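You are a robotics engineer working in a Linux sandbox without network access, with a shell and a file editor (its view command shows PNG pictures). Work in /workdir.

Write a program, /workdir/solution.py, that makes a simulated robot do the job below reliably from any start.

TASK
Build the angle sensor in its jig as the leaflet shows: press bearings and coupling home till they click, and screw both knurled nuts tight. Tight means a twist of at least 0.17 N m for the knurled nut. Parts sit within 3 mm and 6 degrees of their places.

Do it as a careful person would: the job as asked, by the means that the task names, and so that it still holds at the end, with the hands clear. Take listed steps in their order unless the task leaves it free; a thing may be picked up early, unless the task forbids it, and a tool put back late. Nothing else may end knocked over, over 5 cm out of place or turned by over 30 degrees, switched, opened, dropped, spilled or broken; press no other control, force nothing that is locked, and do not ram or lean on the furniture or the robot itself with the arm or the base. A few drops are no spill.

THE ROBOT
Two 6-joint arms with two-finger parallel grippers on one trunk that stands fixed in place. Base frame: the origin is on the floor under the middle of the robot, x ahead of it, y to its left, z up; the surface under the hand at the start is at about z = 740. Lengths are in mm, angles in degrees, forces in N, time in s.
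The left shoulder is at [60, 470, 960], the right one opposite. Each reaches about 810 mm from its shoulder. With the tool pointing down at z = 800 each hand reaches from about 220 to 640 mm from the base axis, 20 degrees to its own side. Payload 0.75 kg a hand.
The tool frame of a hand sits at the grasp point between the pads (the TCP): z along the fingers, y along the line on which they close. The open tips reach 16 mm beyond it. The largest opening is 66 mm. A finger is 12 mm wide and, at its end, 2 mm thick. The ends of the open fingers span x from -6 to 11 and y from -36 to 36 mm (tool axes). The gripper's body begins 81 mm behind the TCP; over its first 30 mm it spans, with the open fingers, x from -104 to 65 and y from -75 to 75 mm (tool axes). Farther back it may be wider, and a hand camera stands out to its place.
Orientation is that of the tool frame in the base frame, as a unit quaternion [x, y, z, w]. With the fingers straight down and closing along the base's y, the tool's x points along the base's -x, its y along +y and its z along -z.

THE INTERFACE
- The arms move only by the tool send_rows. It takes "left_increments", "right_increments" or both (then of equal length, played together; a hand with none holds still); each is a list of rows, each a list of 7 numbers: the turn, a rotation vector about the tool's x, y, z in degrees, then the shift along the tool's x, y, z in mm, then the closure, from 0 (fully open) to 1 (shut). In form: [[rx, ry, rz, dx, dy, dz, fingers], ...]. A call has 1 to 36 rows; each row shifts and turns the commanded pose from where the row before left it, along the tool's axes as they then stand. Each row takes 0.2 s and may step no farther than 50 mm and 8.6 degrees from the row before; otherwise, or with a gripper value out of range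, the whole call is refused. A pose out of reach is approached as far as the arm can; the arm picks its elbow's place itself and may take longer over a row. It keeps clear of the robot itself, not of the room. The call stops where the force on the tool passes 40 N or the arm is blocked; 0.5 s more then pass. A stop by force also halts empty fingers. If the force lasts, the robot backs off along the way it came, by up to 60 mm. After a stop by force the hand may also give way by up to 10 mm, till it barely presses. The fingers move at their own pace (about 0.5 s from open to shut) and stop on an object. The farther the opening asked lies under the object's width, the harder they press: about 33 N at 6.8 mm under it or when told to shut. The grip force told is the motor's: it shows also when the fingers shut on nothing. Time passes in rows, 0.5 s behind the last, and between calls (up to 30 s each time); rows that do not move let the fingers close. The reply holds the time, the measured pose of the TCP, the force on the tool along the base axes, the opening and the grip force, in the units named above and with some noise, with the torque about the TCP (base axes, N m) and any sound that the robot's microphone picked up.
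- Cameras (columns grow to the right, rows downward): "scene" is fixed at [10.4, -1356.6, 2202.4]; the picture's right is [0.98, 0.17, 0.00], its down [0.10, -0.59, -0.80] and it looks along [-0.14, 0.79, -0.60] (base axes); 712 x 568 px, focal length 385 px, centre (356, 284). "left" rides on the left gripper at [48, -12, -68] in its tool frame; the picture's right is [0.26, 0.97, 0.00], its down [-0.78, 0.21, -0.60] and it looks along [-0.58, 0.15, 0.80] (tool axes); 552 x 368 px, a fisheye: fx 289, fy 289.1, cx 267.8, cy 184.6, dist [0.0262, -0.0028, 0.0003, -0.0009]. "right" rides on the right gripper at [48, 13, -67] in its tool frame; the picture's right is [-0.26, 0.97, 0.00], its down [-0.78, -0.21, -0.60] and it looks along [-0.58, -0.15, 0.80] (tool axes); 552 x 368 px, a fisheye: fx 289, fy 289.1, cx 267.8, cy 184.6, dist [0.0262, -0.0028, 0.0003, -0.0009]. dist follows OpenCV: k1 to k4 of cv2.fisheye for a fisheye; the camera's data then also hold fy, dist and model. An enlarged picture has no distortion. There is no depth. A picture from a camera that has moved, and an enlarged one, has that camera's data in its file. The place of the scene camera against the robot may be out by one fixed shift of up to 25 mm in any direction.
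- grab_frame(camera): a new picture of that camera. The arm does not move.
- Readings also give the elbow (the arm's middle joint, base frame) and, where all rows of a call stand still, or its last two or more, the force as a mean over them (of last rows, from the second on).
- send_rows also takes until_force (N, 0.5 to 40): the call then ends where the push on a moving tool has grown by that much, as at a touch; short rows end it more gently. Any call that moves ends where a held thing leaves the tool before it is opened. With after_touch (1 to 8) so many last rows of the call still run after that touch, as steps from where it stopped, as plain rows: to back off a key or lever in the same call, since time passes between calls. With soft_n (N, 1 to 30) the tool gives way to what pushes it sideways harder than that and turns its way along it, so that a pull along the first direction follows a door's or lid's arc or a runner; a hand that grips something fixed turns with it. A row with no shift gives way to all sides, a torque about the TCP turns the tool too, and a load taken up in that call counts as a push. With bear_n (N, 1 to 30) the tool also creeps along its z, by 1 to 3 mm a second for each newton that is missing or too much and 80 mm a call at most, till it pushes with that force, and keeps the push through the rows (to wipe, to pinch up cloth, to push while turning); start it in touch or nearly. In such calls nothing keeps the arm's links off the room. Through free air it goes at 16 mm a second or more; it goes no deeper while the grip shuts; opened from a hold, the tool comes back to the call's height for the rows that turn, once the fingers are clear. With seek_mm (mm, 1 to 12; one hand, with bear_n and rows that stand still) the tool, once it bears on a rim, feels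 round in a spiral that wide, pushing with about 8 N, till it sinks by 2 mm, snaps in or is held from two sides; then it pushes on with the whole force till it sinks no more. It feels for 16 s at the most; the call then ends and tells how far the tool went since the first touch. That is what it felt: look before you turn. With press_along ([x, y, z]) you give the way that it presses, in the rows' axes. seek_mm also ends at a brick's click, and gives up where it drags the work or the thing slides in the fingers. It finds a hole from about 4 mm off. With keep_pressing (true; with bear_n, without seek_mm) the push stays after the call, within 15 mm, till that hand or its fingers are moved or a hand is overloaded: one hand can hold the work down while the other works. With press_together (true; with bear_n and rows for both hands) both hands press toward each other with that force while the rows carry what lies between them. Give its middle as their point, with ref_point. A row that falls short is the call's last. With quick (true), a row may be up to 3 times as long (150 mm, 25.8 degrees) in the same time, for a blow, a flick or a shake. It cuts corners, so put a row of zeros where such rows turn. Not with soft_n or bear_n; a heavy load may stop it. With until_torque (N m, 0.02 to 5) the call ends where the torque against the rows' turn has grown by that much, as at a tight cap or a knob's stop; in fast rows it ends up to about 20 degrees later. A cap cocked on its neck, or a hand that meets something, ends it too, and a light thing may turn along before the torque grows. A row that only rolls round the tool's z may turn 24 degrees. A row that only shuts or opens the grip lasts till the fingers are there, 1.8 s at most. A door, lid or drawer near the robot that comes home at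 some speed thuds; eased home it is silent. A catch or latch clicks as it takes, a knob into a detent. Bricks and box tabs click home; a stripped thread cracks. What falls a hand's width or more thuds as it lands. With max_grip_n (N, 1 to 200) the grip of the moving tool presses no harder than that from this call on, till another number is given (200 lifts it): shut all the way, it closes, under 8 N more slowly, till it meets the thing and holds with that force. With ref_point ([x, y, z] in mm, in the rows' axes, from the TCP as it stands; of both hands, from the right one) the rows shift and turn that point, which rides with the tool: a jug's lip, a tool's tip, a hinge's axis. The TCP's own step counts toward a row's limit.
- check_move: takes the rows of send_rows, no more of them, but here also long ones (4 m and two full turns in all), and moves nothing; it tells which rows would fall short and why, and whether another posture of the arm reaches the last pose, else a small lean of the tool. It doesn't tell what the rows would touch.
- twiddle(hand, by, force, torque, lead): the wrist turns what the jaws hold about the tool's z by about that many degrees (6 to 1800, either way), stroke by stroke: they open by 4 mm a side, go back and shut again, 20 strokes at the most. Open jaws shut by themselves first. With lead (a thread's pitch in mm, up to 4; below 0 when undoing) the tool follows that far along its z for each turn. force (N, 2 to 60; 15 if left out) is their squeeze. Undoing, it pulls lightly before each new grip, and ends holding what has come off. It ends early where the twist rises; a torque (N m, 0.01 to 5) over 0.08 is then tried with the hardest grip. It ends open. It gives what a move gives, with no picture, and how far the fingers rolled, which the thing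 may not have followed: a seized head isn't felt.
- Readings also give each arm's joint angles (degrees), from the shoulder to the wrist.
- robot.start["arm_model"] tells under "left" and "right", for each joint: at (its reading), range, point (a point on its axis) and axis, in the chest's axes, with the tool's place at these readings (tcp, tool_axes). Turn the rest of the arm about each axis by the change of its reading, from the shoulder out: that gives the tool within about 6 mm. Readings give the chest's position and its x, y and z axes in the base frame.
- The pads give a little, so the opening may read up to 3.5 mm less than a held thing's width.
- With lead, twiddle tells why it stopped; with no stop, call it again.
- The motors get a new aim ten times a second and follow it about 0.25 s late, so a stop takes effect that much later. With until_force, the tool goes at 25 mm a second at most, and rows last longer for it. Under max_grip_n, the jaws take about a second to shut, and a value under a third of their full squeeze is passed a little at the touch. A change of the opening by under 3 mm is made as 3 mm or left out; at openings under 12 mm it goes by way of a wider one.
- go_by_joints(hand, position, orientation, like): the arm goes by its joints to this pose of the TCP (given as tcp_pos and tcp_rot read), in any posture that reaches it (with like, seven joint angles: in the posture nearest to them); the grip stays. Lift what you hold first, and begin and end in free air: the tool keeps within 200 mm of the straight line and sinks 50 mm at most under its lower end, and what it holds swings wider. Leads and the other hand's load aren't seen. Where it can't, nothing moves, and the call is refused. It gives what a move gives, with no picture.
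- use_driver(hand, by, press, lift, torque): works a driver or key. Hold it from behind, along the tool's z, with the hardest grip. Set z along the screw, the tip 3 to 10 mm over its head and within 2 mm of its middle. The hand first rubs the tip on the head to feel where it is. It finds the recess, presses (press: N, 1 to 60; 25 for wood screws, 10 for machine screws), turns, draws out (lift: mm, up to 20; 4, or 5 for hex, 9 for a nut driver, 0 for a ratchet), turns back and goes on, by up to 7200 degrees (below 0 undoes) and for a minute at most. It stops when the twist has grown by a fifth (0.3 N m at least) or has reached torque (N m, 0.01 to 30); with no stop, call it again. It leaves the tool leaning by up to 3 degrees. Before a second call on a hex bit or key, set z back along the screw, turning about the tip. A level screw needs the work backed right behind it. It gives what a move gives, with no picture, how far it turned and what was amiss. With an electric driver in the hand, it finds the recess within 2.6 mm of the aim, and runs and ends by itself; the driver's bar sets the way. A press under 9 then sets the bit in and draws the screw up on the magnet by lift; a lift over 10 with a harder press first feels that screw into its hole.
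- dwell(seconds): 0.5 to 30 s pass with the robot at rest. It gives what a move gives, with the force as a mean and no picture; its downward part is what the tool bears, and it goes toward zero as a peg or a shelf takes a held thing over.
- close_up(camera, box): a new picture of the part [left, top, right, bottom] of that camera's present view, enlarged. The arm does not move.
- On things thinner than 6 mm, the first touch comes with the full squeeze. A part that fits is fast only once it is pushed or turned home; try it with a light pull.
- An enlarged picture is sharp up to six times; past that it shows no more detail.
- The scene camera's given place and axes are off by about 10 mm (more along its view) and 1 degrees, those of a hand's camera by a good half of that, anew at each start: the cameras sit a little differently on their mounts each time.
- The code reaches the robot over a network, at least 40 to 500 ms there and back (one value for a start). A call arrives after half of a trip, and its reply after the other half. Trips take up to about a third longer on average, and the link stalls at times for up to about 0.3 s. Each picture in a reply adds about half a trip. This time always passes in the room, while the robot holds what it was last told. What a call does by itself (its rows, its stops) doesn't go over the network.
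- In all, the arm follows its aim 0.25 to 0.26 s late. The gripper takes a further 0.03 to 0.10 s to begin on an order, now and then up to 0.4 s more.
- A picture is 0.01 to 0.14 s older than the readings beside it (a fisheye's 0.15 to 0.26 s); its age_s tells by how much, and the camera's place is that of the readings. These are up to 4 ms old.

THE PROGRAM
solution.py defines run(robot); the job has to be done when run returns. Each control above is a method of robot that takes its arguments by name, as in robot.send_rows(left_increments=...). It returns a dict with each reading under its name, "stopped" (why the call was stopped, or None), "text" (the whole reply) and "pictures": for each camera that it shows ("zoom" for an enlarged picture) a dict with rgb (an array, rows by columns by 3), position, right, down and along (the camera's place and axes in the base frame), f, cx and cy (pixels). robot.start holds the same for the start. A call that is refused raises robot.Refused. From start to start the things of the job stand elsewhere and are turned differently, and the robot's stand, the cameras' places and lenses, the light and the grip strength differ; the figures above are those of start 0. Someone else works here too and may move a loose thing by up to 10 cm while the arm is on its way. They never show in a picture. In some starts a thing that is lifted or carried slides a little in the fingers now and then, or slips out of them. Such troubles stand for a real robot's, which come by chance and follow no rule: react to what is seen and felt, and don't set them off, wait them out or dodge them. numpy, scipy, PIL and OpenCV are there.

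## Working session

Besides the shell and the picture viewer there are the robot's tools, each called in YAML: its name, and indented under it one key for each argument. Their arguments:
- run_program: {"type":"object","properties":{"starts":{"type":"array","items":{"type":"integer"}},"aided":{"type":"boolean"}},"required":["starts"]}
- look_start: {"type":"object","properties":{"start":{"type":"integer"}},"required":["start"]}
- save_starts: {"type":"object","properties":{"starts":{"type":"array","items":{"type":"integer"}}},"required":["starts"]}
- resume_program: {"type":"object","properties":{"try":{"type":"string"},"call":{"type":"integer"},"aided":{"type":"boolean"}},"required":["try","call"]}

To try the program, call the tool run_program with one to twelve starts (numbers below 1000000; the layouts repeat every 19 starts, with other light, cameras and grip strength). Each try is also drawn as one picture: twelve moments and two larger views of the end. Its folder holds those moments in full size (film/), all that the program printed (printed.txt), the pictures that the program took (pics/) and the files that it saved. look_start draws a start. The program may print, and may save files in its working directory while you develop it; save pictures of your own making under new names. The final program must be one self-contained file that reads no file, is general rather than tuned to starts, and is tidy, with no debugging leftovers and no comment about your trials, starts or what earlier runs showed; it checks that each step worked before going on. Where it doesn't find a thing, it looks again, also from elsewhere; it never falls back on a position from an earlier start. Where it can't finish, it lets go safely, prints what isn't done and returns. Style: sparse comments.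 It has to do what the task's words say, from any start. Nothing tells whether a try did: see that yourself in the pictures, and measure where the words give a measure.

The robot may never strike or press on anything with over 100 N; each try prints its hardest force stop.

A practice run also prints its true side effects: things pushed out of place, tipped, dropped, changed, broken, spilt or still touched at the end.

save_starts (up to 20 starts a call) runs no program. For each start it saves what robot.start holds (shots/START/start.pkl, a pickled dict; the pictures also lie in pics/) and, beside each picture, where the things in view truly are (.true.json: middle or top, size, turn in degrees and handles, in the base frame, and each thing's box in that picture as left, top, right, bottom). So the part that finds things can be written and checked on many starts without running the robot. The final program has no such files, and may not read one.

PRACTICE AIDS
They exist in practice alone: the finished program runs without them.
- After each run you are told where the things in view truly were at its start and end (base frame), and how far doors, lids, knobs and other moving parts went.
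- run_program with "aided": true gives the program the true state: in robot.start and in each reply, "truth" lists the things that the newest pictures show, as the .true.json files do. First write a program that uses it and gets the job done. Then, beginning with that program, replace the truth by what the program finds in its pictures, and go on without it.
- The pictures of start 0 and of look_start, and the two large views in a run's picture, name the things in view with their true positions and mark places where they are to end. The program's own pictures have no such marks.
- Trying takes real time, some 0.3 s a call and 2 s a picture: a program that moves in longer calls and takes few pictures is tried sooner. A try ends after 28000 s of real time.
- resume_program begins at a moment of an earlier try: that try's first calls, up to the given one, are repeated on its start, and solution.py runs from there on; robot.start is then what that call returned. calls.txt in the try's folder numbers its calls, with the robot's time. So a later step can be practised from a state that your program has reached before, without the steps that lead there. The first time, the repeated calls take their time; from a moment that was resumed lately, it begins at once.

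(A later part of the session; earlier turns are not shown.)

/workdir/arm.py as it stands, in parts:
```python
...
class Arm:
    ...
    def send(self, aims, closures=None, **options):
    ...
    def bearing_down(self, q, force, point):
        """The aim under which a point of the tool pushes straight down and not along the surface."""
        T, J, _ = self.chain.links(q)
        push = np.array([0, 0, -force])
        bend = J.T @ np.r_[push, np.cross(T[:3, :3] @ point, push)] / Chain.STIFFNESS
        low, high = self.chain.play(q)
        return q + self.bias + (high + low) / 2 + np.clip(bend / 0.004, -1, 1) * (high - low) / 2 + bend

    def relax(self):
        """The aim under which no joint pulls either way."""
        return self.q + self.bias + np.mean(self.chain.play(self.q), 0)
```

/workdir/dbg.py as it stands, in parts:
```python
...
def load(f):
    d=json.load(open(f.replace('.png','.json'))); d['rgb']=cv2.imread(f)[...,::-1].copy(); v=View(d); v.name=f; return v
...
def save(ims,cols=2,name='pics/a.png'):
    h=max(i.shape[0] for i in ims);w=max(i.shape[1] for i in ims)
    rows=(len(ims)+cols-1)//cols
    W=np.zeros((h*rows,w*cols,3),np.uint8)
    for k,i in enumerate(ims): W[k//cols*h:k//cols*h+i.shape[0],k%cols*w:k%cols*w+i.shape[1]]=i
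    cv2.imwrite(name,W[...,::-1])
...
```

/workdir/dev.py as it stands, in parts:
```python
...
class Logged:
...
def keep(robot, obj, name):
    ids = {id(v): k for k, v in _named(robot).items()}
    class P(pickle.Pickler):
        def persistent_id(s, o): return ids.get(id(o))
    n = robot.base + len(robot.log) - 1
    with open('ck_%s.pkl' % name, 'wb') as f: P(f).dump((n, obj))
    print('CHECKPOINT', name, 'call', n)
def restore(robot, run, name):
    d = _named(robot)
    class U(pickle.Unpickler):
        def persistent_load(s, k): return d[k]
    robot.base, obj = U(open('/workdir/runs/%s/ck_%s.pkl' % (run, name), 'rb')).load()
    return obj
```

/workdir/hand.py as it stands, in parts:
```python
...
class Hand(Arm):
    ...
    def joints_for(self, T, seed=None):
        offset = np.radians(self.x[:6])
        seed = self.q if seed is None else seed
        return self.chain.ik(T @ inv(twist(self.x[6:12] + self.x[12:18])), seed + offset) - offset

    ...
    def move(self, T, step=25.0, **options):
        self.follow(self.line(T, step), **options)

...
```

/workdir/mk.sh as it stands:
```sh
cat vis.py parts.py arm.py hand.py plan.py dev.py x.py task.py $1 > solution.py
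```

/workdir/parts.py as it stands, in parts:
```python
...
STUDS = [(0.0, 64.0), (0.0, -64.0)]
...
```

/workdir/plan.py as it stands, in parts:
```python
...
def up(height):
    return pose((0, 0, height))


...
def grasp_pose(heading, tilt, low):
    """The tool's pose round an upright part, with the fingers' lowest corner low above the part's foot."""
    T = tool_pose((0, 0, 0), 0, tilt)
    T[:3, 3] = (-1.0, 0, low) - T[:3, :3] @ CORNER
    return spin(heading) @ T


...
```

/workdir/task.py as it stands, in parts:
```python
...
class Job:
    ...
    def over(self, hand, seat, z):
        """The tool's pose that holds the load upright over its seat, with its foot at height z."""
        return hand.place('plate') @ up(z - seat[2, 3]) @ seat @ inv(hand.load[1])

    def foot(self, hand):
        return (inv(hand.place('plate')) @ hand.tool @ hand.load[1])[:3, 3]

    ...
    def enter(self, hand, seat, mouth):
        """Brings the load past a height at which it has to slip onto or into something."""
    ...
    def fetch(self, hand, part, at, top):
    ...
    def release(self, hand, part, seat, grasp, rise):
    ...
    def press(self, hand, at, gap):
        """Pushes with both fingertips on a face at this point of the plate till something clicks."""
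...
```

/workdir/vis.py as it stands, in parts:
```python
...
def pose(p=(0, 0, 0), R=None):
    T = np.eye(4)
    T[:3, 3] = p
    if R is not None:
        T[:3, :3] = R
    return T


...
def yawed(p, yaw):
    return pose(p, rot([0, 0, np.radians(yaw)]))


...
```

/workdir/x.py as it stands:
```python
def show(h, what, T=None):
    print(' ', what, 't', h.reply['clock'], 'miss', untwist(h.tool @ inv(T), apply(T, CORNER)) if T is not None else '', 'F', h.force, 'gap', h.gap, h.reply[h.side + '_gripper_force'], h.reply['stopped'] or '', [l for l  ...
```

```bash
cd /workdir; cat task.py; cat dev.py x.py e.py
```

```text
class Trouble(Exception):
    pass


# Width where the fingers take it, height of the fingertips over its foot, and play of the open fingers.
GRIPS = {'bearing': (30, 3.5, 14), 'coil': (25.9, 15, 14), 'rotor': (9.7, 50, 14), 'collar': (18, 3, 14),
         'pillar': (16, 29, 14), 'bridge': (38, 8, 7), 'nut': (25.2, 6, 14), 'coupling': (24, 9, 14)}
TILTS = (30, 35, 40, 45)


class Part:
    def __init__(self, kind, frame, at):
        self.kind, self.shape, self.frame, self.T = kind, SHAPES[kind], frame, pose(at)


class Job:
    def __init__(self, robot):
        self.robot = robot
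        self.left, self.right = Hand(robot, 'left', 'coil tray'), Hand(robot, 'right', 'kit tray')
        self.parts = [Part(kind, tray, at) for tray, items in TRAYS.items() for kind, at in items]

    def things(self, frame, but=None):
        return [(SHAPES[frame], np.eye(4))] + [(p.shape, p.T) for p in self.parts if p.frame == frame and p is not but]

    def around(self, hand, but=None):
        """All that stands in a hand's half of the bench, in the base frame."""
        return [(s, hand.place(frame) @ T) for frame in hand.places for s, T in self.things(frame, but)]

    def look(self, hand, frame, but=None):
        view = hand.snap()
        if hand.load:
            hand.see_load(view)
        if not hand.sight([view], frame, self.things(frame, but)):
            raise Trouble('the %s is not where it was' % frame)
        return view

    def park(self, hand):
        hand.travel(tool_pose((400, 290 * hand.sign, 960), -15 * hand.sign, 15), SAFE_Z)

    def survey(self, hand):
        s = hand.sign
        hand.jump(tool_pose((410, 280 * s, 1020), -10 * s, 0))
        hand.move(tool_pose((410, 280 * s, 1015), -10 * s, 0))
        view = hand.snap()
        print('mount', hand.find_mount(view))
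        print(hand.scan(view, hand.tray, self.things(hand.tray), (540, 280 * s, TRAY_Z), (170, 130)))
        hand.move(tool_pose((430, 110 * s, 950), -44 * s, 15))
        print(hand.scan(hand.snap(), 'plate', self.things('plate'), (540, 0, PLATE_Z), (60, 60)))
        for x, y, heading in ((470, 10, -10), (520, 70, -80)):
            hand.move(tool_pose((x, y * s, 885), heading * s, 35))
            self.look(hand, 'plate')
        self.park(hand)

    def plan(self, hand, part, seat, rise):
        """The tool's pose on a part, and the part's pose on the plate, that leave most room at both ends."""
        width, low, play = GRIPS[part.kind]
        things, options = self.around(hand, part), []
        allowed = np.ones((len(HEADINGS),) * 2, bool)
        if part.kind == 'bridge':
            allowed = ((HEADINGS[:, None] - HEADINGS) % 180 == 0) & (np.abs(np.sin(np.radians(HEADINGS))) < 0.8)
        for tilt in TILTS:
            take = merits(hand, hand.place(part.frame) @ part.T, tilt, low, width + play, things)[:, None]
            give = merits(hand, hand.place('plate') @ pose(seat), tilt, low, width + 5, things, rise)
            score = np.where(allowed, np.minimum(take, give) + 0.2 * (take + give), -99)
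            i, k = np.unravel_index(score.argmax(), score.shape)
            options.append((score[i, k], tilt, HEADINGS[i], HEADINGS[k], take[i, 0], give[k]))
        print('plan', part.kind, np.array(max(options)))  # DEV
        score, tilt, start, end = max(options)[:4]
        if score < 0:
            raise Trouble('no way to handle the %s' % part.kind)
        return grasp_pose(start, tilt, low), yawed(seat, end - start)

    def ground(self, hand, P):
        """Height of the bench or the tray under these points."""
        on_tray = (np.abs(apply(inv(hand.place(hand.tray)), P)[..., :2]) < TRAY_SIZE[hand.tray]).all(-1)
        return np.where(on_tray, TRAY_Z, TABLE_Z)

    def candidates(self, hand, view, part, near, reach):
        """The likeliest poses in a picture of a part that stands somewhere near a point."""
        W, things, found = hand.world_in(view), [(part.shape, np.eye(4))], []
        taken = np.array([(hand.place(p.frame) @ p.T)[:3, 3] for p in self.parts if p is not part and p.frame in hand.places])
        fine, tiles = np.arange(-17.5, 18, 2.5), np.arange(-reach, reach + 1, 37.5)
        for tile in lattice(tiles, tiles, [0]):
            spots = near + tile + lattice(fine, fine, [0])
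            spots[:, 2] = self.ground(hand, spots)
            spots = spots[np.linalg.norm((spots[:, None] - taken)[..., :2], axis=-1).min(1) > 15]
            for yaw in range(0, 180, 3) if part.kind == 'bridge' else [0]:
                middle = spots.mean(0)
                P, way = outline(view, things, W @ yawed(middle, yaw), (), 100)
                if P is not None:
                    score = likeness(view, P + ((spots - middle) @ W[:3, :3].T)[:, None], way)
                    found.append((score.max(), yawed(spots[score.argmax()], yaw)))
        return [T for _, T in sorted(found, key=lambda f: -f[0])[:8]]

    def find(self, hand, part):
        """Searches for a part that is not where it was, from one place after another."""
        near = (hand.place(part.frame) @ part.T)[:3, 3]
        for shift in (0, 0), (-60, 0), (0, 70), (0, -70), (60, 0):
            spot = pose((*(near[:2] + shift), 880))
            hand.travel(spot @ grasp_pose(HEADINGS[merits(hand, spot, 30, 0, 30, [], 0).argmax()], 30, 0), SAFE_Z)
            view = hand.snap()
            if not hand.sight([view], hand.tray, self.things(hand.tray, part)):
                hand.scan(view, hand.tray, self.things(hand.tray, part), hand.place(hand.tray)[:3, 3], (120, 120))
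            guesses = [hand.place(part.frame) @ part.T] + self.candidates(hand, view, part, near, 112.5)
            T, share = max((hand.see(view, part.shape, G, [3, 3, 0.3, 0.3, 0.3, 3], self.around(hand, part), 5)
                            for G in guesses), key=lambda f: f[1])
            print('found', part.kind, T[:3, 3], share)  # DEV
            if share > 0.4:
                part.T = inv(hand.place(part.frame)) @ T
                return
        raise Trouble('the %s is lost' % part.kind)

    def pick(self, hand, part, grasp):
        """Takes a part and lifts it. False if it is not there."""
        width, _, play = GRIPS[part.kind]

        def place():
            return hand.place(part.frame) @ part.T

        hand.closure = hand.closure_for(width + play)
        hand.travel(up(45) @ place() @ grasp, SAFE_Z)
        for height in (14, 0):
            view = hand.snap()
            hand.sight([view], part.frame, self.things(part.frame))
            T, share = hand.see(view, part.shape, place(), [2, 2, 0.2, 0.1, 0.1, 2], self.around(hand, part))
            if share < 0.4:
                return False
            part.T = inv(hand.place(part.frame)) @ T
            hand.move(up(height) @ T @ grasp, 7 + height)
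        hand.settle(T @ grasp, 1.3, 1.0, point=CORNER)
        show(hand, 'down', T @ grasp)  # DEV
        hand.grip(-9)
        show(hand, 'shut', T @ grasp)  # DEV
        if abs(hand.gap - width + 1.8) > 2.5:
            hand.grip(width + play)
            return False
        held = inv(hand.tool) @ T
        held[1, 3] = 0
        hand.load, part.frame = (part.shape, held), None
        hand.move(up(15) @ hand.tool, 5, learn=0)
        hand.see_load(hand.snap())
        return True

    def over(self, hand, seat, z):
        """The tool's pose that holds the load upright over its seat, with its foot at height z."""
        return hand.place('plate') @ up(z - seat[2, 3]) @ seat @ inv(hand.load[1])

    def foot(self, hand):
        return (inv(hand.place('plate')) @ hand.tool @ hand.load[1])[:3, 3]

    def lower(self, hand, seat, z, enough):
        """Lowers the load toward height z, a little harder each time, till it is no higher than enough."""
        extra, back = 0, (hand.chain.points[1] - hand.tool[:3, 3]) * [1, 1, 0]
        for _ in range(4):
            hand.move(pose(0.35 * extra * back / np.linalg.norm(back)) @ self.over(hand, seat, z - extra), 4, learn=0)
            foot = self.foot(hand)
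            print('  lower to %.1f extra %.1f' % (z, extra), foot - [*seat[:2, 3], 0], 'F', hand.force)  # DEV
            if foot[2] < enough:
                return True
            extra += min(foot[2] - z, 2)
        return False

    def enter(self, hand, seat, mouth):
        """Brings the load past a height at which it has to slip onto or into something."""
        for _ in range(6):
            hand.move(self.over(hand, seat, mouth + 5), 10)
            self.look(hand, 'plate')
            hand.settle(self.over(hand, seat, mouth + 5), 0.5, 2, point=hand.load[1][:3, 3])
            print('  hover', self.foot(hand) - [*seat[:2, 3], 0], hand.reply['clock'])  # DEV
            inside = max(mouth - 4, seat[2, 3])
            if self.lower(hand, seat, inside, inside + 1.5):
                return
            hand.loosen('plate', 0.3, 0.2)
        raise Trouble('it would not go in')

    def fetch(self, hand, part, at, top):
        for _ in range(4):
            grasp, seat = self.plan(hand, part, at, top - at[2] + 20)
            if self.pick(hand, part, grasp):
                break
            self.find(hand, part)
        hand.travel(self.over(hand, seat, top + 20), SAFE_Z)
        self.look(hand, 'plate')
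        return grasp, seat

    def mount(self, hand, part, at, *mouths):
        grasp, seat = self.fetch(hand, part, at, mouths[0])
        for mouth in mouths:
            self.enter(hand, seat, mouth)
        if self.foot(hand)[2] > at[2] + 1.2:
            self.lower(hand, seat, at[2], at[2] + 1.2)
        self.release(hand, part, seat, grasp, max(mouths[0] - at[2], 20))
        return seat @ grasp

    def release(self, hand, part, seat, grasp, rise):
        hand.grip(GRIPS[part.kind][0] + 5)
        hand.load, part.frame, part.T = None, 'plate', seat
        for each in self.left, self.right:
            each.loosen('plate', 0.5, 0.3)
        hand.move(up(rise) @ hand.place('plate') @ seat @ grasp, 6, learn=0)
        view = self.look(hand, 'plate')
        hand.see(view, part.shape, hand.place('plate') @ part.T, [1, 1, 2, 2, 2, 2], self.around(hand, part))
        print('TRUTH', [(t['centre'], t['foot_top_z'], t['tilt']) for t in hand.reply.get('truth', []) if np.hypot(*(np.array(t['centre'][:2]) - (540, 0) - seat[:2, 3])) < 10])  # DEV

    def press(self, hand, at, gap):
        """Pushes with both fingertips on a face at this point of the plate till something clicks."""
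        face, things = hand.place('plate') @ pose(at), self.around(hand)
        _, tilt, heading = max((m, t, h) for t in TILTS for m, h in zip(merits(hand, face, t, 2.5, gap, things, 20), HEADINGS))
        print('press', _, tilt, heading)  # DEV

        def tips(height):
            return hand.place('plate') @ pose(at) @ grasp_pose(heading, tilt, height)

        hand.grip(gap)
        hand.move(tips(22))
        hand.move(tips(5), 8)
        self.look(hand, 'plate')
        hand.settle(tips(5), 0.7, 2, point=CORNER)
        hand.move(tips(-1), 3, learn=0)
        show(hand, 'touch', tips(0))  # DEV
        for force in (6, 12, 18, 24, 29, 33):
            last, aim = hand.aim, hand.bearing_down(hand.joints_for(tips(-0.5)), force, CORNER)
            hand.send([last + (aim - last) * t for t in (0.5, 1, 1, 1)])
            show(hand, 'push %d' % force, tips(0))  # DEV
            if 'snap' in hand.reply['text']:
                break
        hand.move(tips(15), 5, learn=0)
        hand.loosen('plate', 0.5, 0.3)

    def arc(self, hand, nut, seat):
        """The tilt and the headings, clockwise, of the longest stroke round a nut."""
        width, low, _ = GRIPS['nut']
        place, options = hand.place('plate') @ pose((*nut.T[:2, 3], seat)), []
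        for tilt in TILTS:
            free = merits(hand, place, tilt, low, width + 9, self.around(hand, nut), 30) > 1.5
            for run in np.split(HEADINGS, np.flatnonzero(~free)):
                options.append((len(run[1:]), -abs(tilt - 34), tilt, run[1:]))
        _, _, tilt, run = max(options, key=lambda o: o[:2])
        if len(run) < 7:
            raise Trouble('no room to turn a nut')
        print('arc', tilt, run)  # DEV
        return tilt, run.mean() + np.linspace(0.5, -0.5, 16) * min(np.ptp(run), 120)

    def screw(self, hand, nut, seat):
        """Turns a nut down its stud, stroke by stroke, till the twist shows that it is tight."""
        width, low, _ = GRIPS['nut']
        tilt, arc = self.arc(hand, nut, seat)
        shut, wide = 1.0, hand.closure_for(width + 9)

        def fingers_at(heading, lift=0):
            return hand.place('plate') @ pose(nut.T[:3, 3] + (0, 0, lift)) @ grasp_pose(heading, tilt, low)

        def sweep(headings, closure, lift, learn):
            path = [hand.q] * (1 + (closure != hand.closure))
            for heading in headings:
                path.append(hand.joints_for(fingers_at(heading, lift), path[-1]))
            hand.follow(path[1:], learn, [closure] * (len(path) - 1))

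        def measure():
            view = self.look(hand, 'plate')
            T, share = hand.see(view, nut.shape, hand.place('plate') @ nut.T, [0.4, 0.4, 1.5, 1, 1, 1], self.around(hand, nut))
            print('  nut z', nut.T[2, 3], (inv(hand.place('plate')) @ T)[2, 3])  # DEV
            nut.T[2, 3] = (inv(hand.place('plate')) @ T)[2, 3]

        hand.closure = wide
        hand.travel(fingers_at(arc[0], 25), min(SAFE_Z, hand.tool[2, 3]))
        measure()
        hand.move(fingers_at(arc[0]), 7)
        hand.settle(fingers_at(arc[0]), 1, 1.5, point=CORNER)
        free, tight = {}, 0
        for stroke in range(40):
            if stroke % 3 == 0:
                measure()
            for leg in np.split(arc[1:], 3 if nut.T[2, 3] < seat + 1.4 else 1):
                sweep(leg, shut, -1, 0)
                rise = hand.torque[2] - free.setdefault(leg[-1], min(hand.torque[2], 0.12))
                print('  leg', stroke, '%.0f z %.2f rise %.2f' % (leg[-1], nut.T[2, 3], rise), hand.torque, hand.gap, untwist(hand.tool @ inv(fingers_at(leg[-1])), apply(hand.tool, CORNER)), [t['yaw'] for t in hand.reply.get('truth', []) if 'nut' in t['name'] and t['centre'][1] * hand.sign > 0 and t['centre'][2] > 790], hand.reply['stopped'] or '')  # DEV
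                tight = tight + 1 if rise > 0.19 else 0
                if tight == 2:
                    hand.grip(width + 9)
                    hand.move(fingers_at(leg[-1], 25), 6, learn=0)
                    nut.T[2, 3] = seat
                    return
            nut.T[2, 3] = max(nut.T[2, 3] - np.ptp(arc) / 360, seat)
            sweep(arc[-2::-1], wide, 0, 0.3)
            hand.loosen('plate', 0.3, 0.2)
        raise Trouble('a nut would not get tight')
import sys, pickle, time, traceback
np.set_printoptions(precision=2, suppress=True, linewidth=190)
class Logged:
    def __init__(s, robot):
        s.r = robot; s.start = robot.start; s.Refused = robot.Refused; s.log = [('start', {}, s.slim(robot.start), {})]; s.base = 0
    def slim(s, r):
        r = dict(r)
        if 'pictures' in r: r['pictures'] = {k: {a: b for a, b in p.items() if a != 'rgb'} for k, p in r['pictures'].items()}
        return r
    def note(s, things=None, T=None, blockers=(), **kw):
        d = s.log[-1][3]; d.update(kw)
        if things is not None:
            names = {id(v): k for k, v in {**SHAPES, **FINGERS}.items()}
            d.setdefault('draw', []).append(([(names.get(id(a)), T @ B) for a, B in things], [(names.get(id(a)), B) for a, B in blockers]))
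    def __getattr__(s, name):
        f = getattr(s.r, name)
        def call(**kw):
            t = time.time(); r = f(**kw); s.log.append((name, kw, s.slim(r), {'real': time.time() - t})); return r
        return call
def logged(main):
    def run(robot):
        out = sys.stdout; sys.stdout = open('out.txt', 'w', buffering=1); R = Logged(robot); t = time.time()
        try: main(R)
        except BaseException: traceback.print_exc(file=sys.stdout); print('EXC', traceback.format_exc()[-600:], file=out)
        finally:
            pickle.dump(R.log, open('log.pkl', 'wb')); sys.stdout = out; print('calls', len(R.log) - 1, 'real %.0f' % (time.time() - t), 'cpu %.0f' % time.process_time())
    return run
def _named(robot):
    d = {'robot': robot, **{'s:' + k: v for k, v in SHAPES.items()}, **{'f:%d' % k: v for k, v in FINGERS.items()}}
    d.update({'c:' + k: v for k, v in globals().items() if isinstance(v, type) and getattr(v, '__module__', None) == Shape.__module__})
    return d
def keep(robot, obj, name):
    ids = {id(v): k for k, v in _named(robot).items()}
    class P(pickle.Pickler):
        def persistent_id(s, o): return ids.get(id(o))
    n = robot.base + len(robot.log) - 1
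    with open('ck_%s.pkl' % name, 'wb') as f: P(f).dump((n, obj))
    print('CHECKPOINT', name, 'call', n)
def restore(robot, run, name):
    d = _named(robot)
    class U(pickle.Unpickler):
        def persistent_load(s, k): return d[k]
    robot.base, obj = U(open('/workdir/runs/%s/ck_%s.pkl' % (run, name), 'rb')).load()
    return obj
def show(h, what, T=None):
    print(' ', what, 't', h.reply['clock'], 'miss', untwist(h.tool @ inv(T), apply(T, CORNER)) if T is not None else '', 'F', h.force, 'gap', h.gap, h.reply[h.side + '_gripper_force'], h.reply['stopped'] or '', [l for l in h.reply['text'].split('\n') if 'hear' in l])
@logged
def run(robot):
    j = restore(robot, '030_start1', 'nearly'); L, R, P = j.left, j.right, j.parts
    P[8].frame, P[8].T = 'plate', pose((*STUDS[1], 50.5)); R.move(up(30) @ R.tool)
    h, part = R, P[11]
    grasp, seat = j.fetch(h, part, (0, 0, 62), 72); j.enter(h, seat, 72); j.lower(h, seat, 60, 60); print(truth(h, 'coupl'))
    seat[2, 3] = z = j.foot(h)[2]; j.release(h, part, seat, grasp, 20); robot.close_up(camera='right', box=[180, 0, 380, 200]); keep(robot, j, 'coupling')
    j.press(h, (0, 0, z + 20), 14); print([t for t in h.reply['truth'] if 'coupl' in t['name']]); robot.close_up(camera='right', box=[180, 0, 380, 200])
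```

```bash
cd /workdir; cat runs/033*/out.txt | cut -c1-200 | tail -30; ls runs/033*; cat runs/033*/calls.txt | tail -5; cat sh.py mv.py dbg.py
```

```text
plan coupling [ 12.62  35.   -45.    45.     9.9    8.86]
  sight kit tray share 0.66 odd 1.8 [ 0.08  0.28  0.34 -0.05 -0.05  0.17] [0.11 0.12 0.15 0.08 0.08 0.06]
  see share 0.60 [ 0.06 -0.1  -0.09  0.    0.    0.  ] [0.16 0.21 0.19 0.1  0.1  2.  ]
  sight kit tray share 0.64 odd 1.3 [-0.31 -0.12 -0.02 -0.01  0.03 -0.02] [0.1  0.1  0.14 0.09 0.08 0.06]
  see share 0.55 [ 0.12 -0.26 -0.13 -0.    0.    0.  ] [0.21 0.28 0.17 0.1  0.1  2.  ]
  down t 883.8 miss [ 0.32  0.27 -0.09  0.13 -0.07 -0.29] F [-0.3  0.3  0.8] gap 38.9 0.0  []
  shut t 885.2 miss [ 0.93 -0.56  0.22  0.02 -0.14 -0.42] F [-0.96 -0.84 -0.07] gap 22.2 32.7  []
  load share 0.59 [ 0.49 -0.68  0.15  0.15  0.01  0.  ] [0.25 0.34 0.22 0.64 0.52 2.  ]
  load share 0.62 [-0.02  0.09  0.07 -0.09 -0.2   0.  ] [0.24 0.34 0.22 0.62 0.53 2.  ]
  sight plate share 0.68 odd 2.3 [-0.06 -0.76 -0.22 -0.11  0.06  0.  ] [0.17 0.12 0.13 0.09 0.13 0.11]
  load share 0.60 [ 0.    0.01 -0.    0.04 -0.02  0.  ] [0.25 0.35 0.23 0.64 0.56 2.  ]
  sight plate share 0.68 odd 2.2 [-0.14 -0.35  0.02 -0.1   0.02 -0.02] [0.14 0.09 0.09 0.08 0.11 0.09]
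  hover [ 0.24 -0.05 76.57] 900.3
  lower to 68.0 extra 0.0 [-1.27  0.51 70.83] F [-0.5 -1.8  3.8]
  lower to 68.0 extra 2.0 [ 0.1   0.29 70.38] F [0.4 0.6 4.2]
  lower to 68.0 extra 4.0 [ 0.45  0.66 69.57] F [0.7 0.9 5.3]
  lower to 68.0 extra 5.6 [ 1.33  1.19 67.85] F [1.5 2.1 8.1]
  lower to 60.0 extra 0.0 [ 1.51  1.73 67.67] F [-5.3 -6.5  4.1]
  lower to 60.0 extra 2.0 [ 1.88  1.73 67.05] F [-0.3 -1.2 11.2]
  lower to 60.0 extra 4.0 [ 1.96  1.83 66.66] F [ 1.1 -0.2 12.4]
  lower to 60.0 extra 6.0 [ 2.15  1.86 66.49] F [ 0.1 -1.6 14.6]
Traceback (most recent call last):
  File "solution.py", line 802, in run
    try: main(R)
         ~~~~^^^
  File "solution.py", line 1118, in run
    grasp, seat = j.fetch(h, part, (0, 0, 62), 72); j.enter(h, seat, 72); j.lower(h, seat, 60, 60); print(truth(h, 'coupl'))
                                                                                                          ^^^^^
NameError: name 'truth' is not defined
calls.txt
film
film.png
log.pkl
out.txt
pics
printed.txt
solution.py
562 906.1 s send_rows
563 907.4 s send_rows
564 909.0 s send_rows
565 910.6 s send_rows
566 912.4 s send_rows
from lib import *
import sys,os
run=sys.argv[1]; L,V=views(run); a=int(sys.argv[2]); b=int(sys.argv[3]); W=int(sys.argv[4]) if len(sys.argv)>4 else 480
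ims=[drawn(v,W/v.w,.8) for v in V if a<=v.i<=b]; print([v.i for v in V]); save(ims,min(len(ims),max(1,1700//W)))
from lib import *
import sys
L=loadlog(sys.argv[1]); last=None
for i,(n,kw,r,c) in enumerate(L):
    if 'truth' in r:
        now=sorted((t['name'],tuple(t['centre']),t['tilt']) for t in r['truth'] if sys.argv[2] in t['name'])
        if now!=last: print(i,n,r.get('clock'),r.get('left_tcp_pos'),[x for x in now if not last or x not in last])
        last=now
from vis import *
import json,pickle,glob
np.set_printoptions(precision=2,suppress=True,linewidth=170)
def load(f):
    d=json.load(open(f.replace('.png','.json'))); d['rgb']=cv2.imread(f)[...,::-1].copy(); v=View(d); v.name=f; return v
def overlay(view,things,blockers=(),scale=2,color=(255,0,255),img=None,gamma=1):
    if img is None:
        img=cv2.resize(view.rgb,None,fx=scale,fy=scale,interpolation=cv2.INTER_CUBIC)
        if gamma!=1: img=(255*(img/255.)**gamma).astype(np.uint8)
    if not things: return img
    P,uv,n,w,_=seen_edges(view,things,blockers)
    for p in (uv+.5)*scale-.5: cv2.circle(img,tuple(np.rint(p*16).astype(int)),12,color,-1,cv2.LINE_AA,4)
    return img
def save(ims,cols=2,name='pics/a.png'):
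    h=max(i.shape[0] for i in ims);w=max(i.shape[1] for i in ims)
    rows=(len(ims)+cols-1)//cols
    W=np.zeros((h*rows,w*cols,3),np.uint8)
    for k,i in enumerate(ims): W[k//cols*h:k//cols*h+i.shape[0],k%cols*w:k%cols*w+i.shape[1]]=i
    cv2.imwrite(name,W[...,::-1])
def calib(make,p0,groups,Ts,blockers=None,spans=(6,4,3,3),centre=np.zeros(3),sp=None,posesp=None,per=None,T00=None):
    """make(p)->things; groups: list of lists of views; Ts: pose of things in camera frame"""
    keys=list(p0); p=np.array([p0[k] for k in keys],float); n=len(p); m=len(groups); Ts=list(Ts); pin=p.copy(); T0=list(Ts)
    mk=lambda p:make(dict(zip(keys,p)))
    if T00 is not None: T0=T00
    for span in spans:
        th0=mk(p); ths0=[mk(p+.001*e) for e in np.eye(n)]; rows=[]
        for gi,(g,T) in enumerate(zip(groups,Ts)):
            def pts(th): return np.concatenate([apply(T@B,s.edges(inv(T@B)[:3,3])[0]) for s,B in th])
            for v in g:
                th=per(th0,v) if per else th0; ths=[per(t,v) for t in ths0] if per else ths0
                PP=[pts(t) for t in ths]; N=len(pts(th))
                P,uv,nm,w,idx=seen_edges(v,[(s,T@B) for s,B in th],getattr(v,'block',()))
                if not len(P): continue
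                J=np.zeros((len(P),n+6*m)); loc=apply(inv(T),P)
                for k in range(n):
                    if len(PP[k])==N: J[:,k]=((v.project(PP[k][idx])-uv)*nm).sum(1)*1000
                for k,x in enumerate(np.eye(6)/100): J[:,n+6*gi+k]=((v.project(apply(T@twist(x,centre),loc))-uv)*nm).sum(1)*100
                rows.append((J,w,*edge_peaks(v,uv,nm,span)))
        J,wt,off,st=map(np.concatenate,zip(*rows)); x=np.zeros(n+6*m)
        W=np.diag(np.r_[[1/(sp or {}).get(k,3)**2 for k in keys],np.tile(1/np.array(posesp if posesp is not None else [30.]*6)**2,m)])
        x0=np.r_[pin-p,np.concatenate([untwist(inv(T)@t0,centre) for T,t0 in zip(Ts,T0)])]
        for sg in np.geomspace(span/2,max(.7,span/5),10):
            r,w=soft_match(J@x,off,st,sg); gain=w*wt/(6*sg**2)
            H=J.T@(J*gain[:,None])+W; x+=np.linalg.solve(H,J.T@(gain*r)+W@(x0-x))
        p=p+x[:n]; Ts=[T@twist(x[n+6*i:n+6*i+6],centre) for i,T in enumerate(Ts)]
    sd=np.sqrt(np.diag(np.linalg.inv(H)))
    print(' '.join(f'{k}={v:.2f}({s:.2f})' for k,v,s in zip(keys,p,sd)),'share %.2f rms %.2f'%((w*wt).sum()/wt.sum(),np.sqrt((w*wt*r*r).sum()/(w*wt).sum())))
    return dict(zip(keys,p)),Ts
```

```bash
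cd /workdir; cat > e.py <<'EOF'
@logged
def run(robot):
    j = restore(robot, '030_start1', 'nearly'); L, R, P = j.left, j.right, j.parts
    P[8].frame, P[8].T = 'plate', pose((*STUDS[1], 50.5)); R.move(up(30) @ R.tool)
    h, part = R, P[11]
    def tr(): print([(t['centre'], t['foot_top_z'], t['tilt']) for t in robot.grab_frame(camera='right')['truth'] if 'coupl' in t['name']])
    grasp, seat = j.fetch(h, part, (0, 0, 62), 72); keep(robot, j, 'over'); j.enter(h, seat, 72); tr()
    seat[2, 3] = z = j.foot(h)[2]; j.release(h, part, seat, grasp, 20); robot.close_up(camera='right', box=[180, 0, 380, 200]); tr(); keep(robot, j, 'coupling')
    j.press(h, (0, 0, z + 20), 14); tr(); robot.close_up(camera='right', box=[180, 0, 380, 200])
EOF
sh mk.sh e.py
```

```text
(no output)
```

resume_program:
  try: "030_start1"
  call: 537
  aided: true

```text
start 1: the program ran to its end; ended at 928 s after 46 calls; force stops 0; side effects: none; picture: runs/034_start1/film.png
truly, at the start (base frame, mm): red coil middle [403.0, 236.0, 759.0], turned -88.0 degrees; yellow coil middle [463.0, 306.0, 759.0], turned -88.0 degrees; blue coil middle [401.0, 304.0, 759.0], turned -88.0 degrees; red coil middle [467.0, 170.0, 759.0], turned -88.0 degrees; yellow coil middle [405.0, 168.0, 759.0], turned -88.0 degrees; blue coil middle [465.0, 238.0, 759.0], turned -88.0 degrees; sensor rotor middle [519.0, -235.0, 784.0], turned -88.0 degrees; brass collar middle [451.0, -288.0, 751.0], turned -88.0 degrees; bearing bridge middle [591.0, -302.0, 752.0], turned -88.0 degrees; white pillar middle [523.0, -335.0, 767.0], turned -88.0 degrees; white pillar middle [525.0, -390.0, 767.0], turned -88.0 degrees; ball bearing middle [527.0, 280.0, 750.0], turned -88.0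 degrees; knurled nut middle [453.0, -340.0, 753.0], turned -88.0 degrees; ball bearing middle [530.0, 200.0, 750.0], turned -88.0 degrees; knurled nut middle [455.0, -396.0, 753.0], turned -88.0 degrees; shaft coupling middle [448.0, -230.0, 759.0], turned -88.0 degrees
truly, at the end (base frame, mm): red coil middle [523.0, 31.0, 773.0], turned 164.0 degrees; yellow coil middle [576.0, 0.0, 773.0], turned -40.0 degrees; blue coil middle [559.0, 31.0, 773.0], turned -78.0 degrees; red coil middle [558.0, -31.0, 773.0], turned -35.0 degrees; yellow coil middle [505.0, 0.0, 773.0], turned -117.0 degrees; blue coil middle [522.0, -31.0, 773.0], turned -180.0 degrees; sensor rotor middle [541.0, 0.0, 797.0], turned -127.0 degrees; brass collar middle [540.0, 0.0, 796.0], turned -146.0 degrees; bearing bridge middle [540.0, 0.0, 808.0], turned -90.0 degrees; white pillar middle [541.0, 64.0, 781.0], turned -8.0 degrees; white pillar middle [541.0, -64.0, 781.0], turned -115.0 degrees; ball bearing middle [540.0, 0.0, 815.0], turned -175.0 degrees; knurled nut middle [453.0, -340.0, 753.0], turned -88.0 degrees; ball bearing middle [540.0, 0.0, 765.0], turned -137.0 degrees; knurled nut middle [540.0, -64.0, 818.0], turned -18.0 degrees; shaft coupling middle [539.0, -1.0, 839.0], turned -1.0 degrees
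calls 46 real 125 cpu 4
```

```bash
cd /workdir; cat runs/034*/out.txt | cut -c1-200 | tail -32; ls runs/034*/pics
```

```text
plan coupling [ 12.62  35.   -45.    45.     9.9    8.86]
  sight kit tray share 0.66 odd 2.2 [-0.28  0.41  0.17 -0.01 -0.    0.13] [0.11 0.13 0.15 0.08 0.08 0.06]
  see share 0.61 [ 0.04 -0.13 -0.09  0.    0.    0.  ] [0.16 0.21 0.19 0.1  0.1  2.  ]
  sight kit tray share 0.66 odd 0.5 [ 0.06 -0.12  0.16 -0.01 -0.04 -0.01] [0.1  0.1  0.14 0.08 0.08 0.06]
  see share 0.56 [ 0.12 -0.24 -0.12 -0.    0.    0.  ] [0.2  0.28 0.17 0.1  0.1  2.  ]
  down t 884.0 miss [ 0.09 -0.08 -0.28  0.32  0.02 -0.09] F [-0.1  0.5  0.8] gap 38.9 0.0  []
  shut t 885.4 miss [ 0.26 -0.53 -0.46  0.25 -0.08  0.02] F [-1.68 -0.49  2.36] gap 22.2 32.9  []
  load share 0.58 [ 0.1  -0.35 -0.02  0.06  0.08 -0.  ] [0.25 0.34 0.22 0.63 0.53 2.  ]
  load share 0.63 [-0.02  0.07  0.04 -0.12 -0.14  0.  ] [0.25 0.34 0.22 0.63 0.54 2.  ]
  sight plate share 0.69 odd 2.4 [ 0.02 -0.8  -0.2  -0.12  0.04 -0.01] [0.17 0.12 0.13 0.09 0.13 0.11]
CHECKPOINT over call 553
  load share 0.63 [ 0.03  0.   -0.    0.04 -0.07  0.  ] [0.25 0.34 0.22 0.61 0.54 2.  ]
  sight plate share 0.67 odd 3.3 [-0.41  0.03 -0.07 -0.04  0.06  0.04] [0.14 0.09 0.09 0.08 0.11 0.09]
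  hover [ 0.14  0.16 76.4 ] 901.6
  lower to 68.0 extra 0.0 [ 0.11  0.6  70.23] F [1.4 0.5 4.8]
  lower to 68.0 extra 2.0 [ 1.27  0.73 67.99] F [1.6 2.6 8.6]
[([541.0, 1.0, 841.0], [828.0, 854.0], 0)]
  sight plate share 0.65 odd 4.9 [ 0.33 -0.05  0.35  0.03  0.07 -0.07] [0.13 0.1  0.1  0.07 0.1  0.1 ]
  see share 0.57 [ 0.03 -0.11  0.36 -0.77 -0.81  0.  ] [0.26 0.35 0.29 0.62 0.56 2.  ]
TRUTH [([541.0, 0.0, 797.0], [762.0, 832.0], 0), ([540.0, 0.0, 796.0], [791.0, 801.0], 0), ([541.0, 0.0, 808.0], [802.0, 814.0], 0), ([541.0, 0.0, 815.0], [810.0, 819.0], 0), ([540.0, 0.0, 765.0], [76
[([541.0, 0.0, 841.0], [828.0, 854.0], 1)]
CHECKPOINT coupling call 568
press 4.354835571188025 40 25
  sight plate share 0.65 odd 0.6 [-0.09  0.04 -0.17  0.02  0.07  0.05] [0.17 0.09 0.09 0.08 0.12 0.1 ]
  touch t 916.9 miss [ 0.51 -0.04  0.61  0.04 -0.12 -0.4 ] F [0.1 1.2 3. ] gap 14.4 0.0  []
  push 6 t 918.3 miss [-0.39 -0.08 -1.68  0.09  0.11  0.01] F [ 0.68  1.13 12.41] gap 14.4 0.1  []
  push 12 t 919.7 miss [-0.87 -0.22 -2.66  0.15  0.16 -0.24] F [-0.8   0.85 15.55] gap 14.4 0.0  []
  push 18 t 921.1 miss [-2.23 -0.94 -2.97  0.12  0.65 -0.06] F [-0.38 -0.33 22.07] gap 14.4 0.1  []
  push 24 t 922.5 miss [-2.62 -1.27 -3.26  0.22  0.7  -0.41] F [ 2.41  3.83 26.98] gap 14.4 0.1  []
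  push 29 t 923.8 miss [-2.89 -1.55 -3.55  0.39  0.73 -0.59] F [ 3.66  4.94 32.24] gap 14.4 0.0  []
  push 33 t 925.2 miss [-3.15 -1.7  -3.66  0.44  0.86 -0.43] F [ 1.33  1.32 33.72] gap 14.4 0.1  []
[([539.0, -1.0, 839.0], [823.0, 855.0], 12)]
590_right.json
590_right.png
595_right.json
595_right.png
598_right.json
598_right.png
603_right.json
603_right.png
606_right.json
606_right.png
609_right.json
609_right.png
615_right.json
615_right.png
619_right.json
619_right.png
620_zoom.json
620_zoom.png
621_right.json
621_right.png
627_right.json
627_right.png
636_right.json
636_right.png
637_zoom.json
637_zoom.png
```

```bash
cd /workdir; python -c "
import cv2,numpy as np
from dbg import save
ims=[cv2.imread('runs/034_start1/pics/'+f)[...,::-1] for f in ['620_zoom.png','637_zoom.png','627_right.png','636_right.png']]
print([i.shape for i in ims])
save(ims,2)"; python mv.py 034 coupl | tail; ls start0/pics; cat start0/pics/000_scene.true.json 2>/dev/null | head -0
```

```text
[(552, 552, 3), (552, 552, 3), (368, 552, 3), (368, 552, 3)]
23 send_rows 903.2 [403.2, 286.4, 968.3] [('shaft coupling', (540.0, 1.0, 843.0), 0)]
24 send_rows 904.6 [403.2, 286.4, 968.3] [('shaft coupling', (541.0, 1.0, 841.0), 0)]
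26 send_rows 906.0 [403.2, 286.4, 968.3] [('shaft coupling', (541.0, 0.0, 841.0), 1)]
38 send_rows 918.3 [403.2, 286.4, 968.3] [('shaft coupling', (541.0, 1.0, 840.0), 7)]
39 send_rows 919.7 [403.2, 286.4, 968.3] [('shaft coupling', (540.0, 1.0, 839.0), 9)]
40 send_rows 921.1 [403.2, 286.4, 968.3] [('shaft coupling', (539.0, 0.0, 839.0), 12)]
41 send_rows 922.5 [403.2, 286.4, 968.3] [('shaft coupling', (539.0, -1.0, 839.0), 12)]
42 send_rows 923.8 [403.2, 286.4, 968.3] [('shaft coupling', (538.0, -1.0, 839.0), 12)]
43 send_rows 925.2 [403.2, 286.4, 968.3] [('shaft coupling', (538.0, -1.0, 839.0), 13)]
44 send_rows 927.4 [403.2, 286.4, 968.3] [('shaft coupling', (539.0, -1.0, 839.0), 12)]
000_left.json
000_left.png
000_right.json
000_right.png
000_scene.json
000_scene.png
```

View /workdir/pics/a.png

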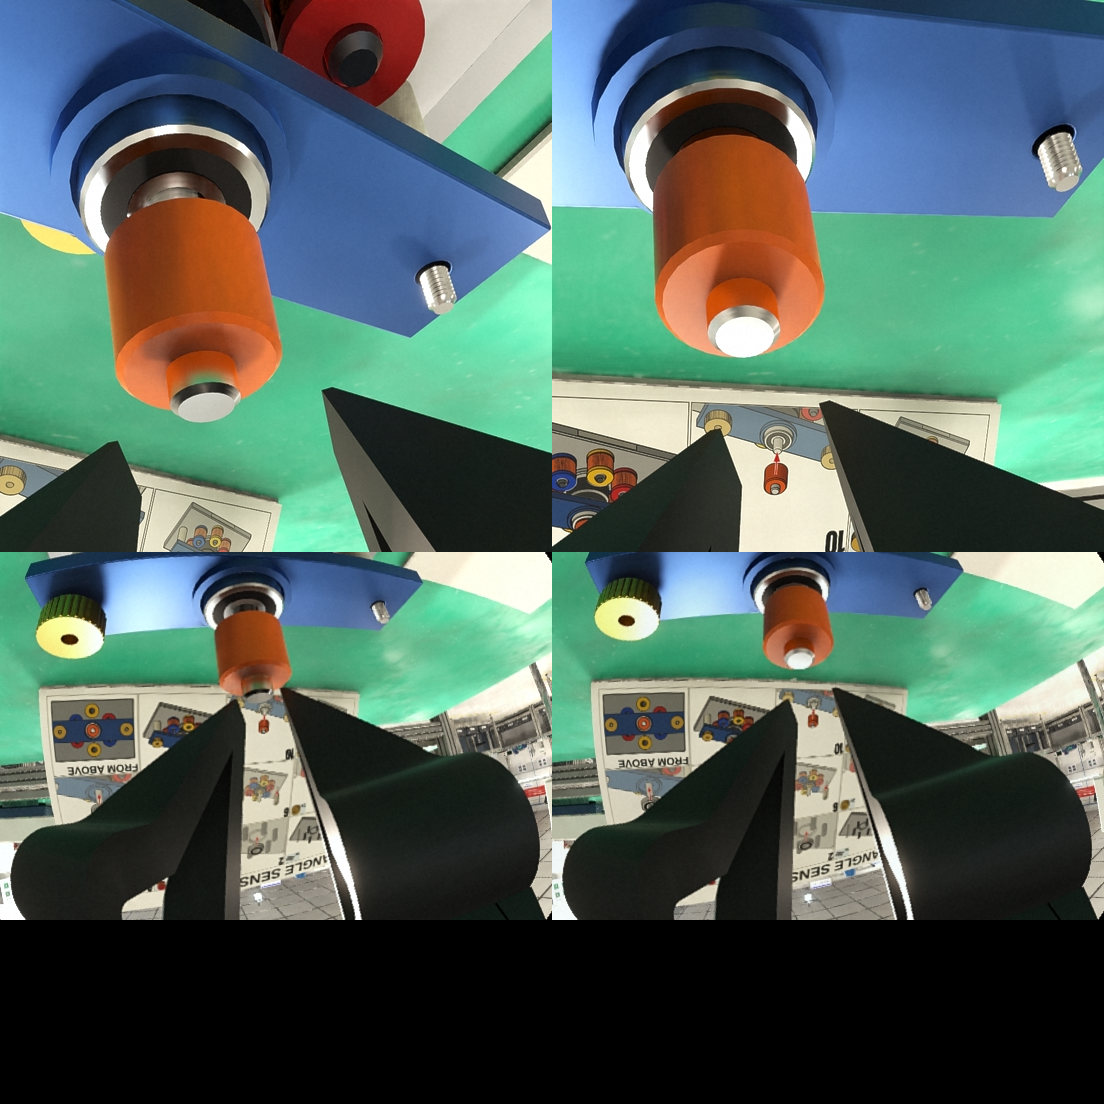

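View /workdir/runs/034_start1/film.png

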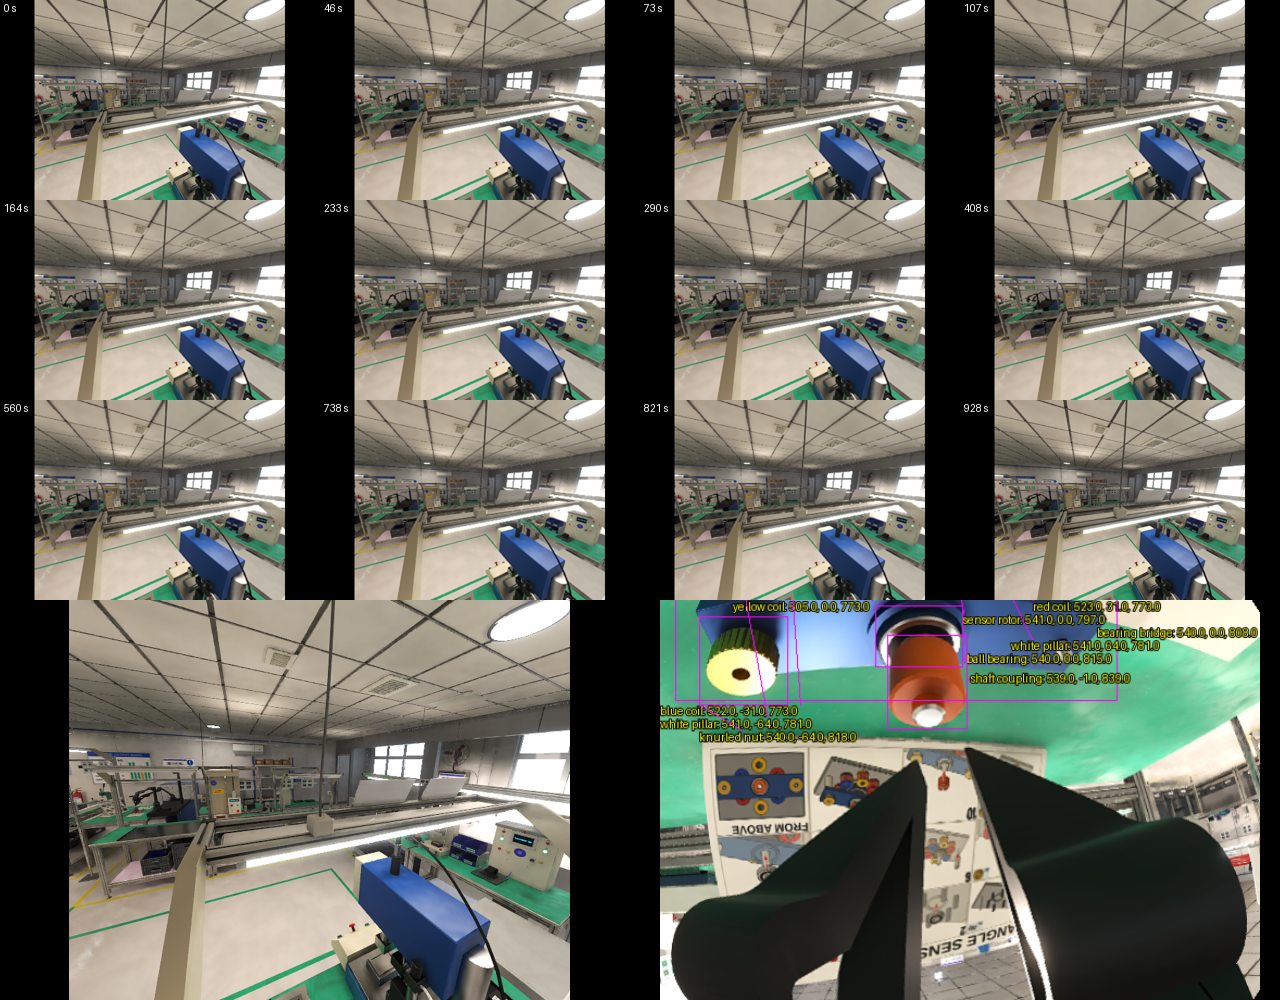

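```bash
cd /workdir; ls shots | head -30; ls shots/1 shots/1/pics; python - <<'EOF'
import json,glob
f=glob.glob('/workdir/shots/1/**/*scene*.true.json',recursive=True)[0]
d=json.load(open(f)); 
for t in d:
    if any(k in t['name'] for k in('coupl','rotor','jig','plate')): print(t)
print([t['name'] for t in d])
EOF
```

```text
0
1
10
11
12
13
14
15
16
17
18
2
3
4
5
6
7
8
9
shots/1:
pics
start.pkl

shots/1/pics:
000_left.json
000_left.png
000_left.true.json
000_right.json
000_right.png
000_right.true.json
000_scene.json
000_scene.png
000_scene.true.jsonTraceback (most recent call last):
  File "<stdin>", line 5, in <module>
  File "<stdin>", line 5, in <genexpr>
TypeError: string indices must be integers, not 'str'
```

```bash
cd /workdir; cat > e.py <<'EOF'
@logged
def run(robot):
    j = restore(robot, '034_start1', 'over'); L, R, P = j.left, j.right, j.parts
    h, part = R, P[11]
    def tr(): print([(t['centre'], t['foot_top_z'], t['tilt']) for t in h.reply['truth'] if 'coupl' in t['name']])
    grasp = grasp_pose(-45, 35, 9); seat = yawed((0, 0, 62), 90)
    j.enter(h, seat, 72); tr()
    for force in (6, 12, 18, 24, 29, 33):
        z = j.foot(h)[2]
        last, aim = h.aim, h.bearing_down(h.joints_for(j.over(h, seat, z - 0.5)), force, h.load[1][:3, 3])
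        h.send([last + (aim - last) * t for t in (0.5, 1, 1, 1)])
        show(h, 'push %d' % force); print(j.foot(h)); tr()
        if 'snap' in h.reply['text']: break
    h.send([h.relax()] * 3); print(j.foot(h)); tr()
    seat[2, 3] = z = j.foot(h)[2]; j.release(h, part, seat, grasp, 20); robot.close_up(camera='right', box=[180, 0, 380, 200]); tr()
EOF
sh mk.sh e.py
```

```text
(no output)
```

resume_program:
  try: "034_start1"
  call: 553
  aided: true

```text
start 1: the program ran to its end; ended at 913 s after 16 calls; force stops 0; side effects: none; picture: runs/035_start1/film.png
truly, at the start (base frame, mm): red coil middle [403.0, 236.0, 759.0], turned -88.0 degrees; yellow coil middle [463.0, 306.0, 759.0], turned -88.0 degrees; blue coil middle [401.0, 304.0, 759.0], turned -88.0 degrees; red coil middle [467.0, 170.0, 759.0], turned -88.0 degrees; yellow coil middle [405.0, 168.0, 759.0], turned -88.0 degrees; blue coil middle [465.0, 238.0, 759.0], turned -88.0 degrees; sensor rotor middle [519.0, -235.0, 784.0], turned -88.0 degrees; brass collar middle [451.0, -288.0, 751.0], turned -88.0 degrees; bearing bridge middle [591.0, -302.0, 752.0], turned -88.0 degrees; white pillar middle [523.0, -335.0, 767.0], turned -88.0 degrees; white pillar middle [525.0, -390.0, 767.0], turned -88.0 degrees; ball bearing middle [527.0, 280.0, 750.0], turned -88.0 degrees; knurled nut middle [453.0, -340.0, 753.0], turned -88.0 degrees; ball bearing middle [530.0, 200.0, 750.0], turned -88.0 degrees; knurled nut middle [455.0, -396.0, 753.0], turned -88.0 degrees; shaft coupling middle [448.0, -230.0, 759.0], turned -88.0 degrees
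truly, at the end (base frame, mm): red coil middle [522.0, 31.0, 773.0], turned 164.0 degrees; yellow coil middle [576.0, 0.0, 773.0], turned -40.0 degrees; blue coil middle [558.0, 31.0, 773.0], turned -78.0 degrees; yellow coil middle [504.0, 0.0, 773.0], turned -117.0 degrees; blue coil middle [522.0, -31.0, 773.0], turned -180.0 degrees; sensor rotor middle [540.0, 0.0, 797.0], turned -127.0 degrees; bearing bridge middle [540.0, -1.0, 808.0], turned -90.0 degrees; white pillar middle [540.0, 64.0, 781.0], turned -8.0 degrees; white pillar middle [540.0, -64.0, 781.0], turned -115.0 degrees; ball bearing middle [540.0, -1.0, 815.0], turned -175.0 degrees; knurled nut middle [453.0, -340.0, 753.0], turned -88.0 degrees; knurled nut middle [540.0, -64.0, 818.0], turned -18.0 degrees; shaft coupling middle [540.0, -1.0, 835.0], turned 0.0 degrees; stator plate middle [540.0, 0.0, 784.0], turned -90.0 degrees; coil holder middle [461.0, 238.0, 743.0], turned -88.0 degrees; leaflet middle [852.0, 5.0, 873.0], turned -102.0 degrees
calls 16 real 61 cpu 1
```

```bash
cd /workdir; cat runs/035*/out.txt | cut -c1-200 | tail -32
```

```text
  load share 0.61 [ 0.05 -0.04 -0.04  0.08 -0.07  0.  ] [0.25 0.34 0.22 0.63 0.54 2.  ]
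  sight plate share 0.69 odd 3.5 [-0.43 -0.02  0.09 -0.05  0.05  0.06] [0.13 0.09 0.09 0.08 0.11 0.09]
  hover [-0.17  0.03 76.93] 899.2
  lower to 68.0 extra 0.0 [ 0.43  0.59 69.59] F [ 1.1 -0.2  4.7]
  lower to 68.0 extra 1.6 [ 0.63  0.5  69.19] F [0.5 1.  6.1]
[([541.0, 1.0, 842.0], [829.0, 855.0], 0)]
  push 6 t 903.4 miss  F [ 0.54 -0.27  9.11] gap 22.2 33.8  []
[-0.99 -1.01 67.34]
[([539.0, -1.0, 841.0], [828.0, 854.0], 0)]
  push 12 t 904.7 miss  F [-0.59 -1.   12.39] gap 22.2 33.1  []
[-1.05 -1.2  66.64]
[([539.0, -1.0, 840.0], [827.0, 853.0], 1)]
  push 18 t 906.1 miss  F [ 3.68  2.85 16.84] gap 22.2 32.7  []
[-1.13 -1.03 65.76]
[([539.0, -1.0, 840.0], [826.0, 853.0], 1)]
  push 24 t 907.5 miss  F [ 6.69  5.63 17.47] gap 22.2 33.1  ['heard: snap']
[-1.71 -1.51 62.27]
[([539.0, -1.0, 836.0], [823.0, 849.0], 0)]
[-1.81 -1.88 62.34]
[([539.0, -1.0, 835.0], [822.0, 848.0], 0)]
  sight plate share 0.63 odd 3.5 [-0.16 -0.5  -0.12  0.1   0.06  0.13] [0.13 0.09 0.09 0.07 0.1  0.1 ]
  see share 0.60 [-0.23  0.39  0.16  0.95  0.14  0.  ] [0.27 0.35 0.29 0.62 0.56 2.  ]
TRUTH [([540.0, 0.0, 797.0], [762.0, 832.0], 1), ([540.0, -1.0, 808.0], [802.0, 814.0], 0), ([540.0, -1.0, 815.0], [810.0, 819.0], 0), ([540.0, -1.0, 835.0], [822.0, 849.0], 1), ([540.0, 0.0, 784.0], 
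[([540.0, -1.0, 835.0], [822.0, 849.0], 1)]
```

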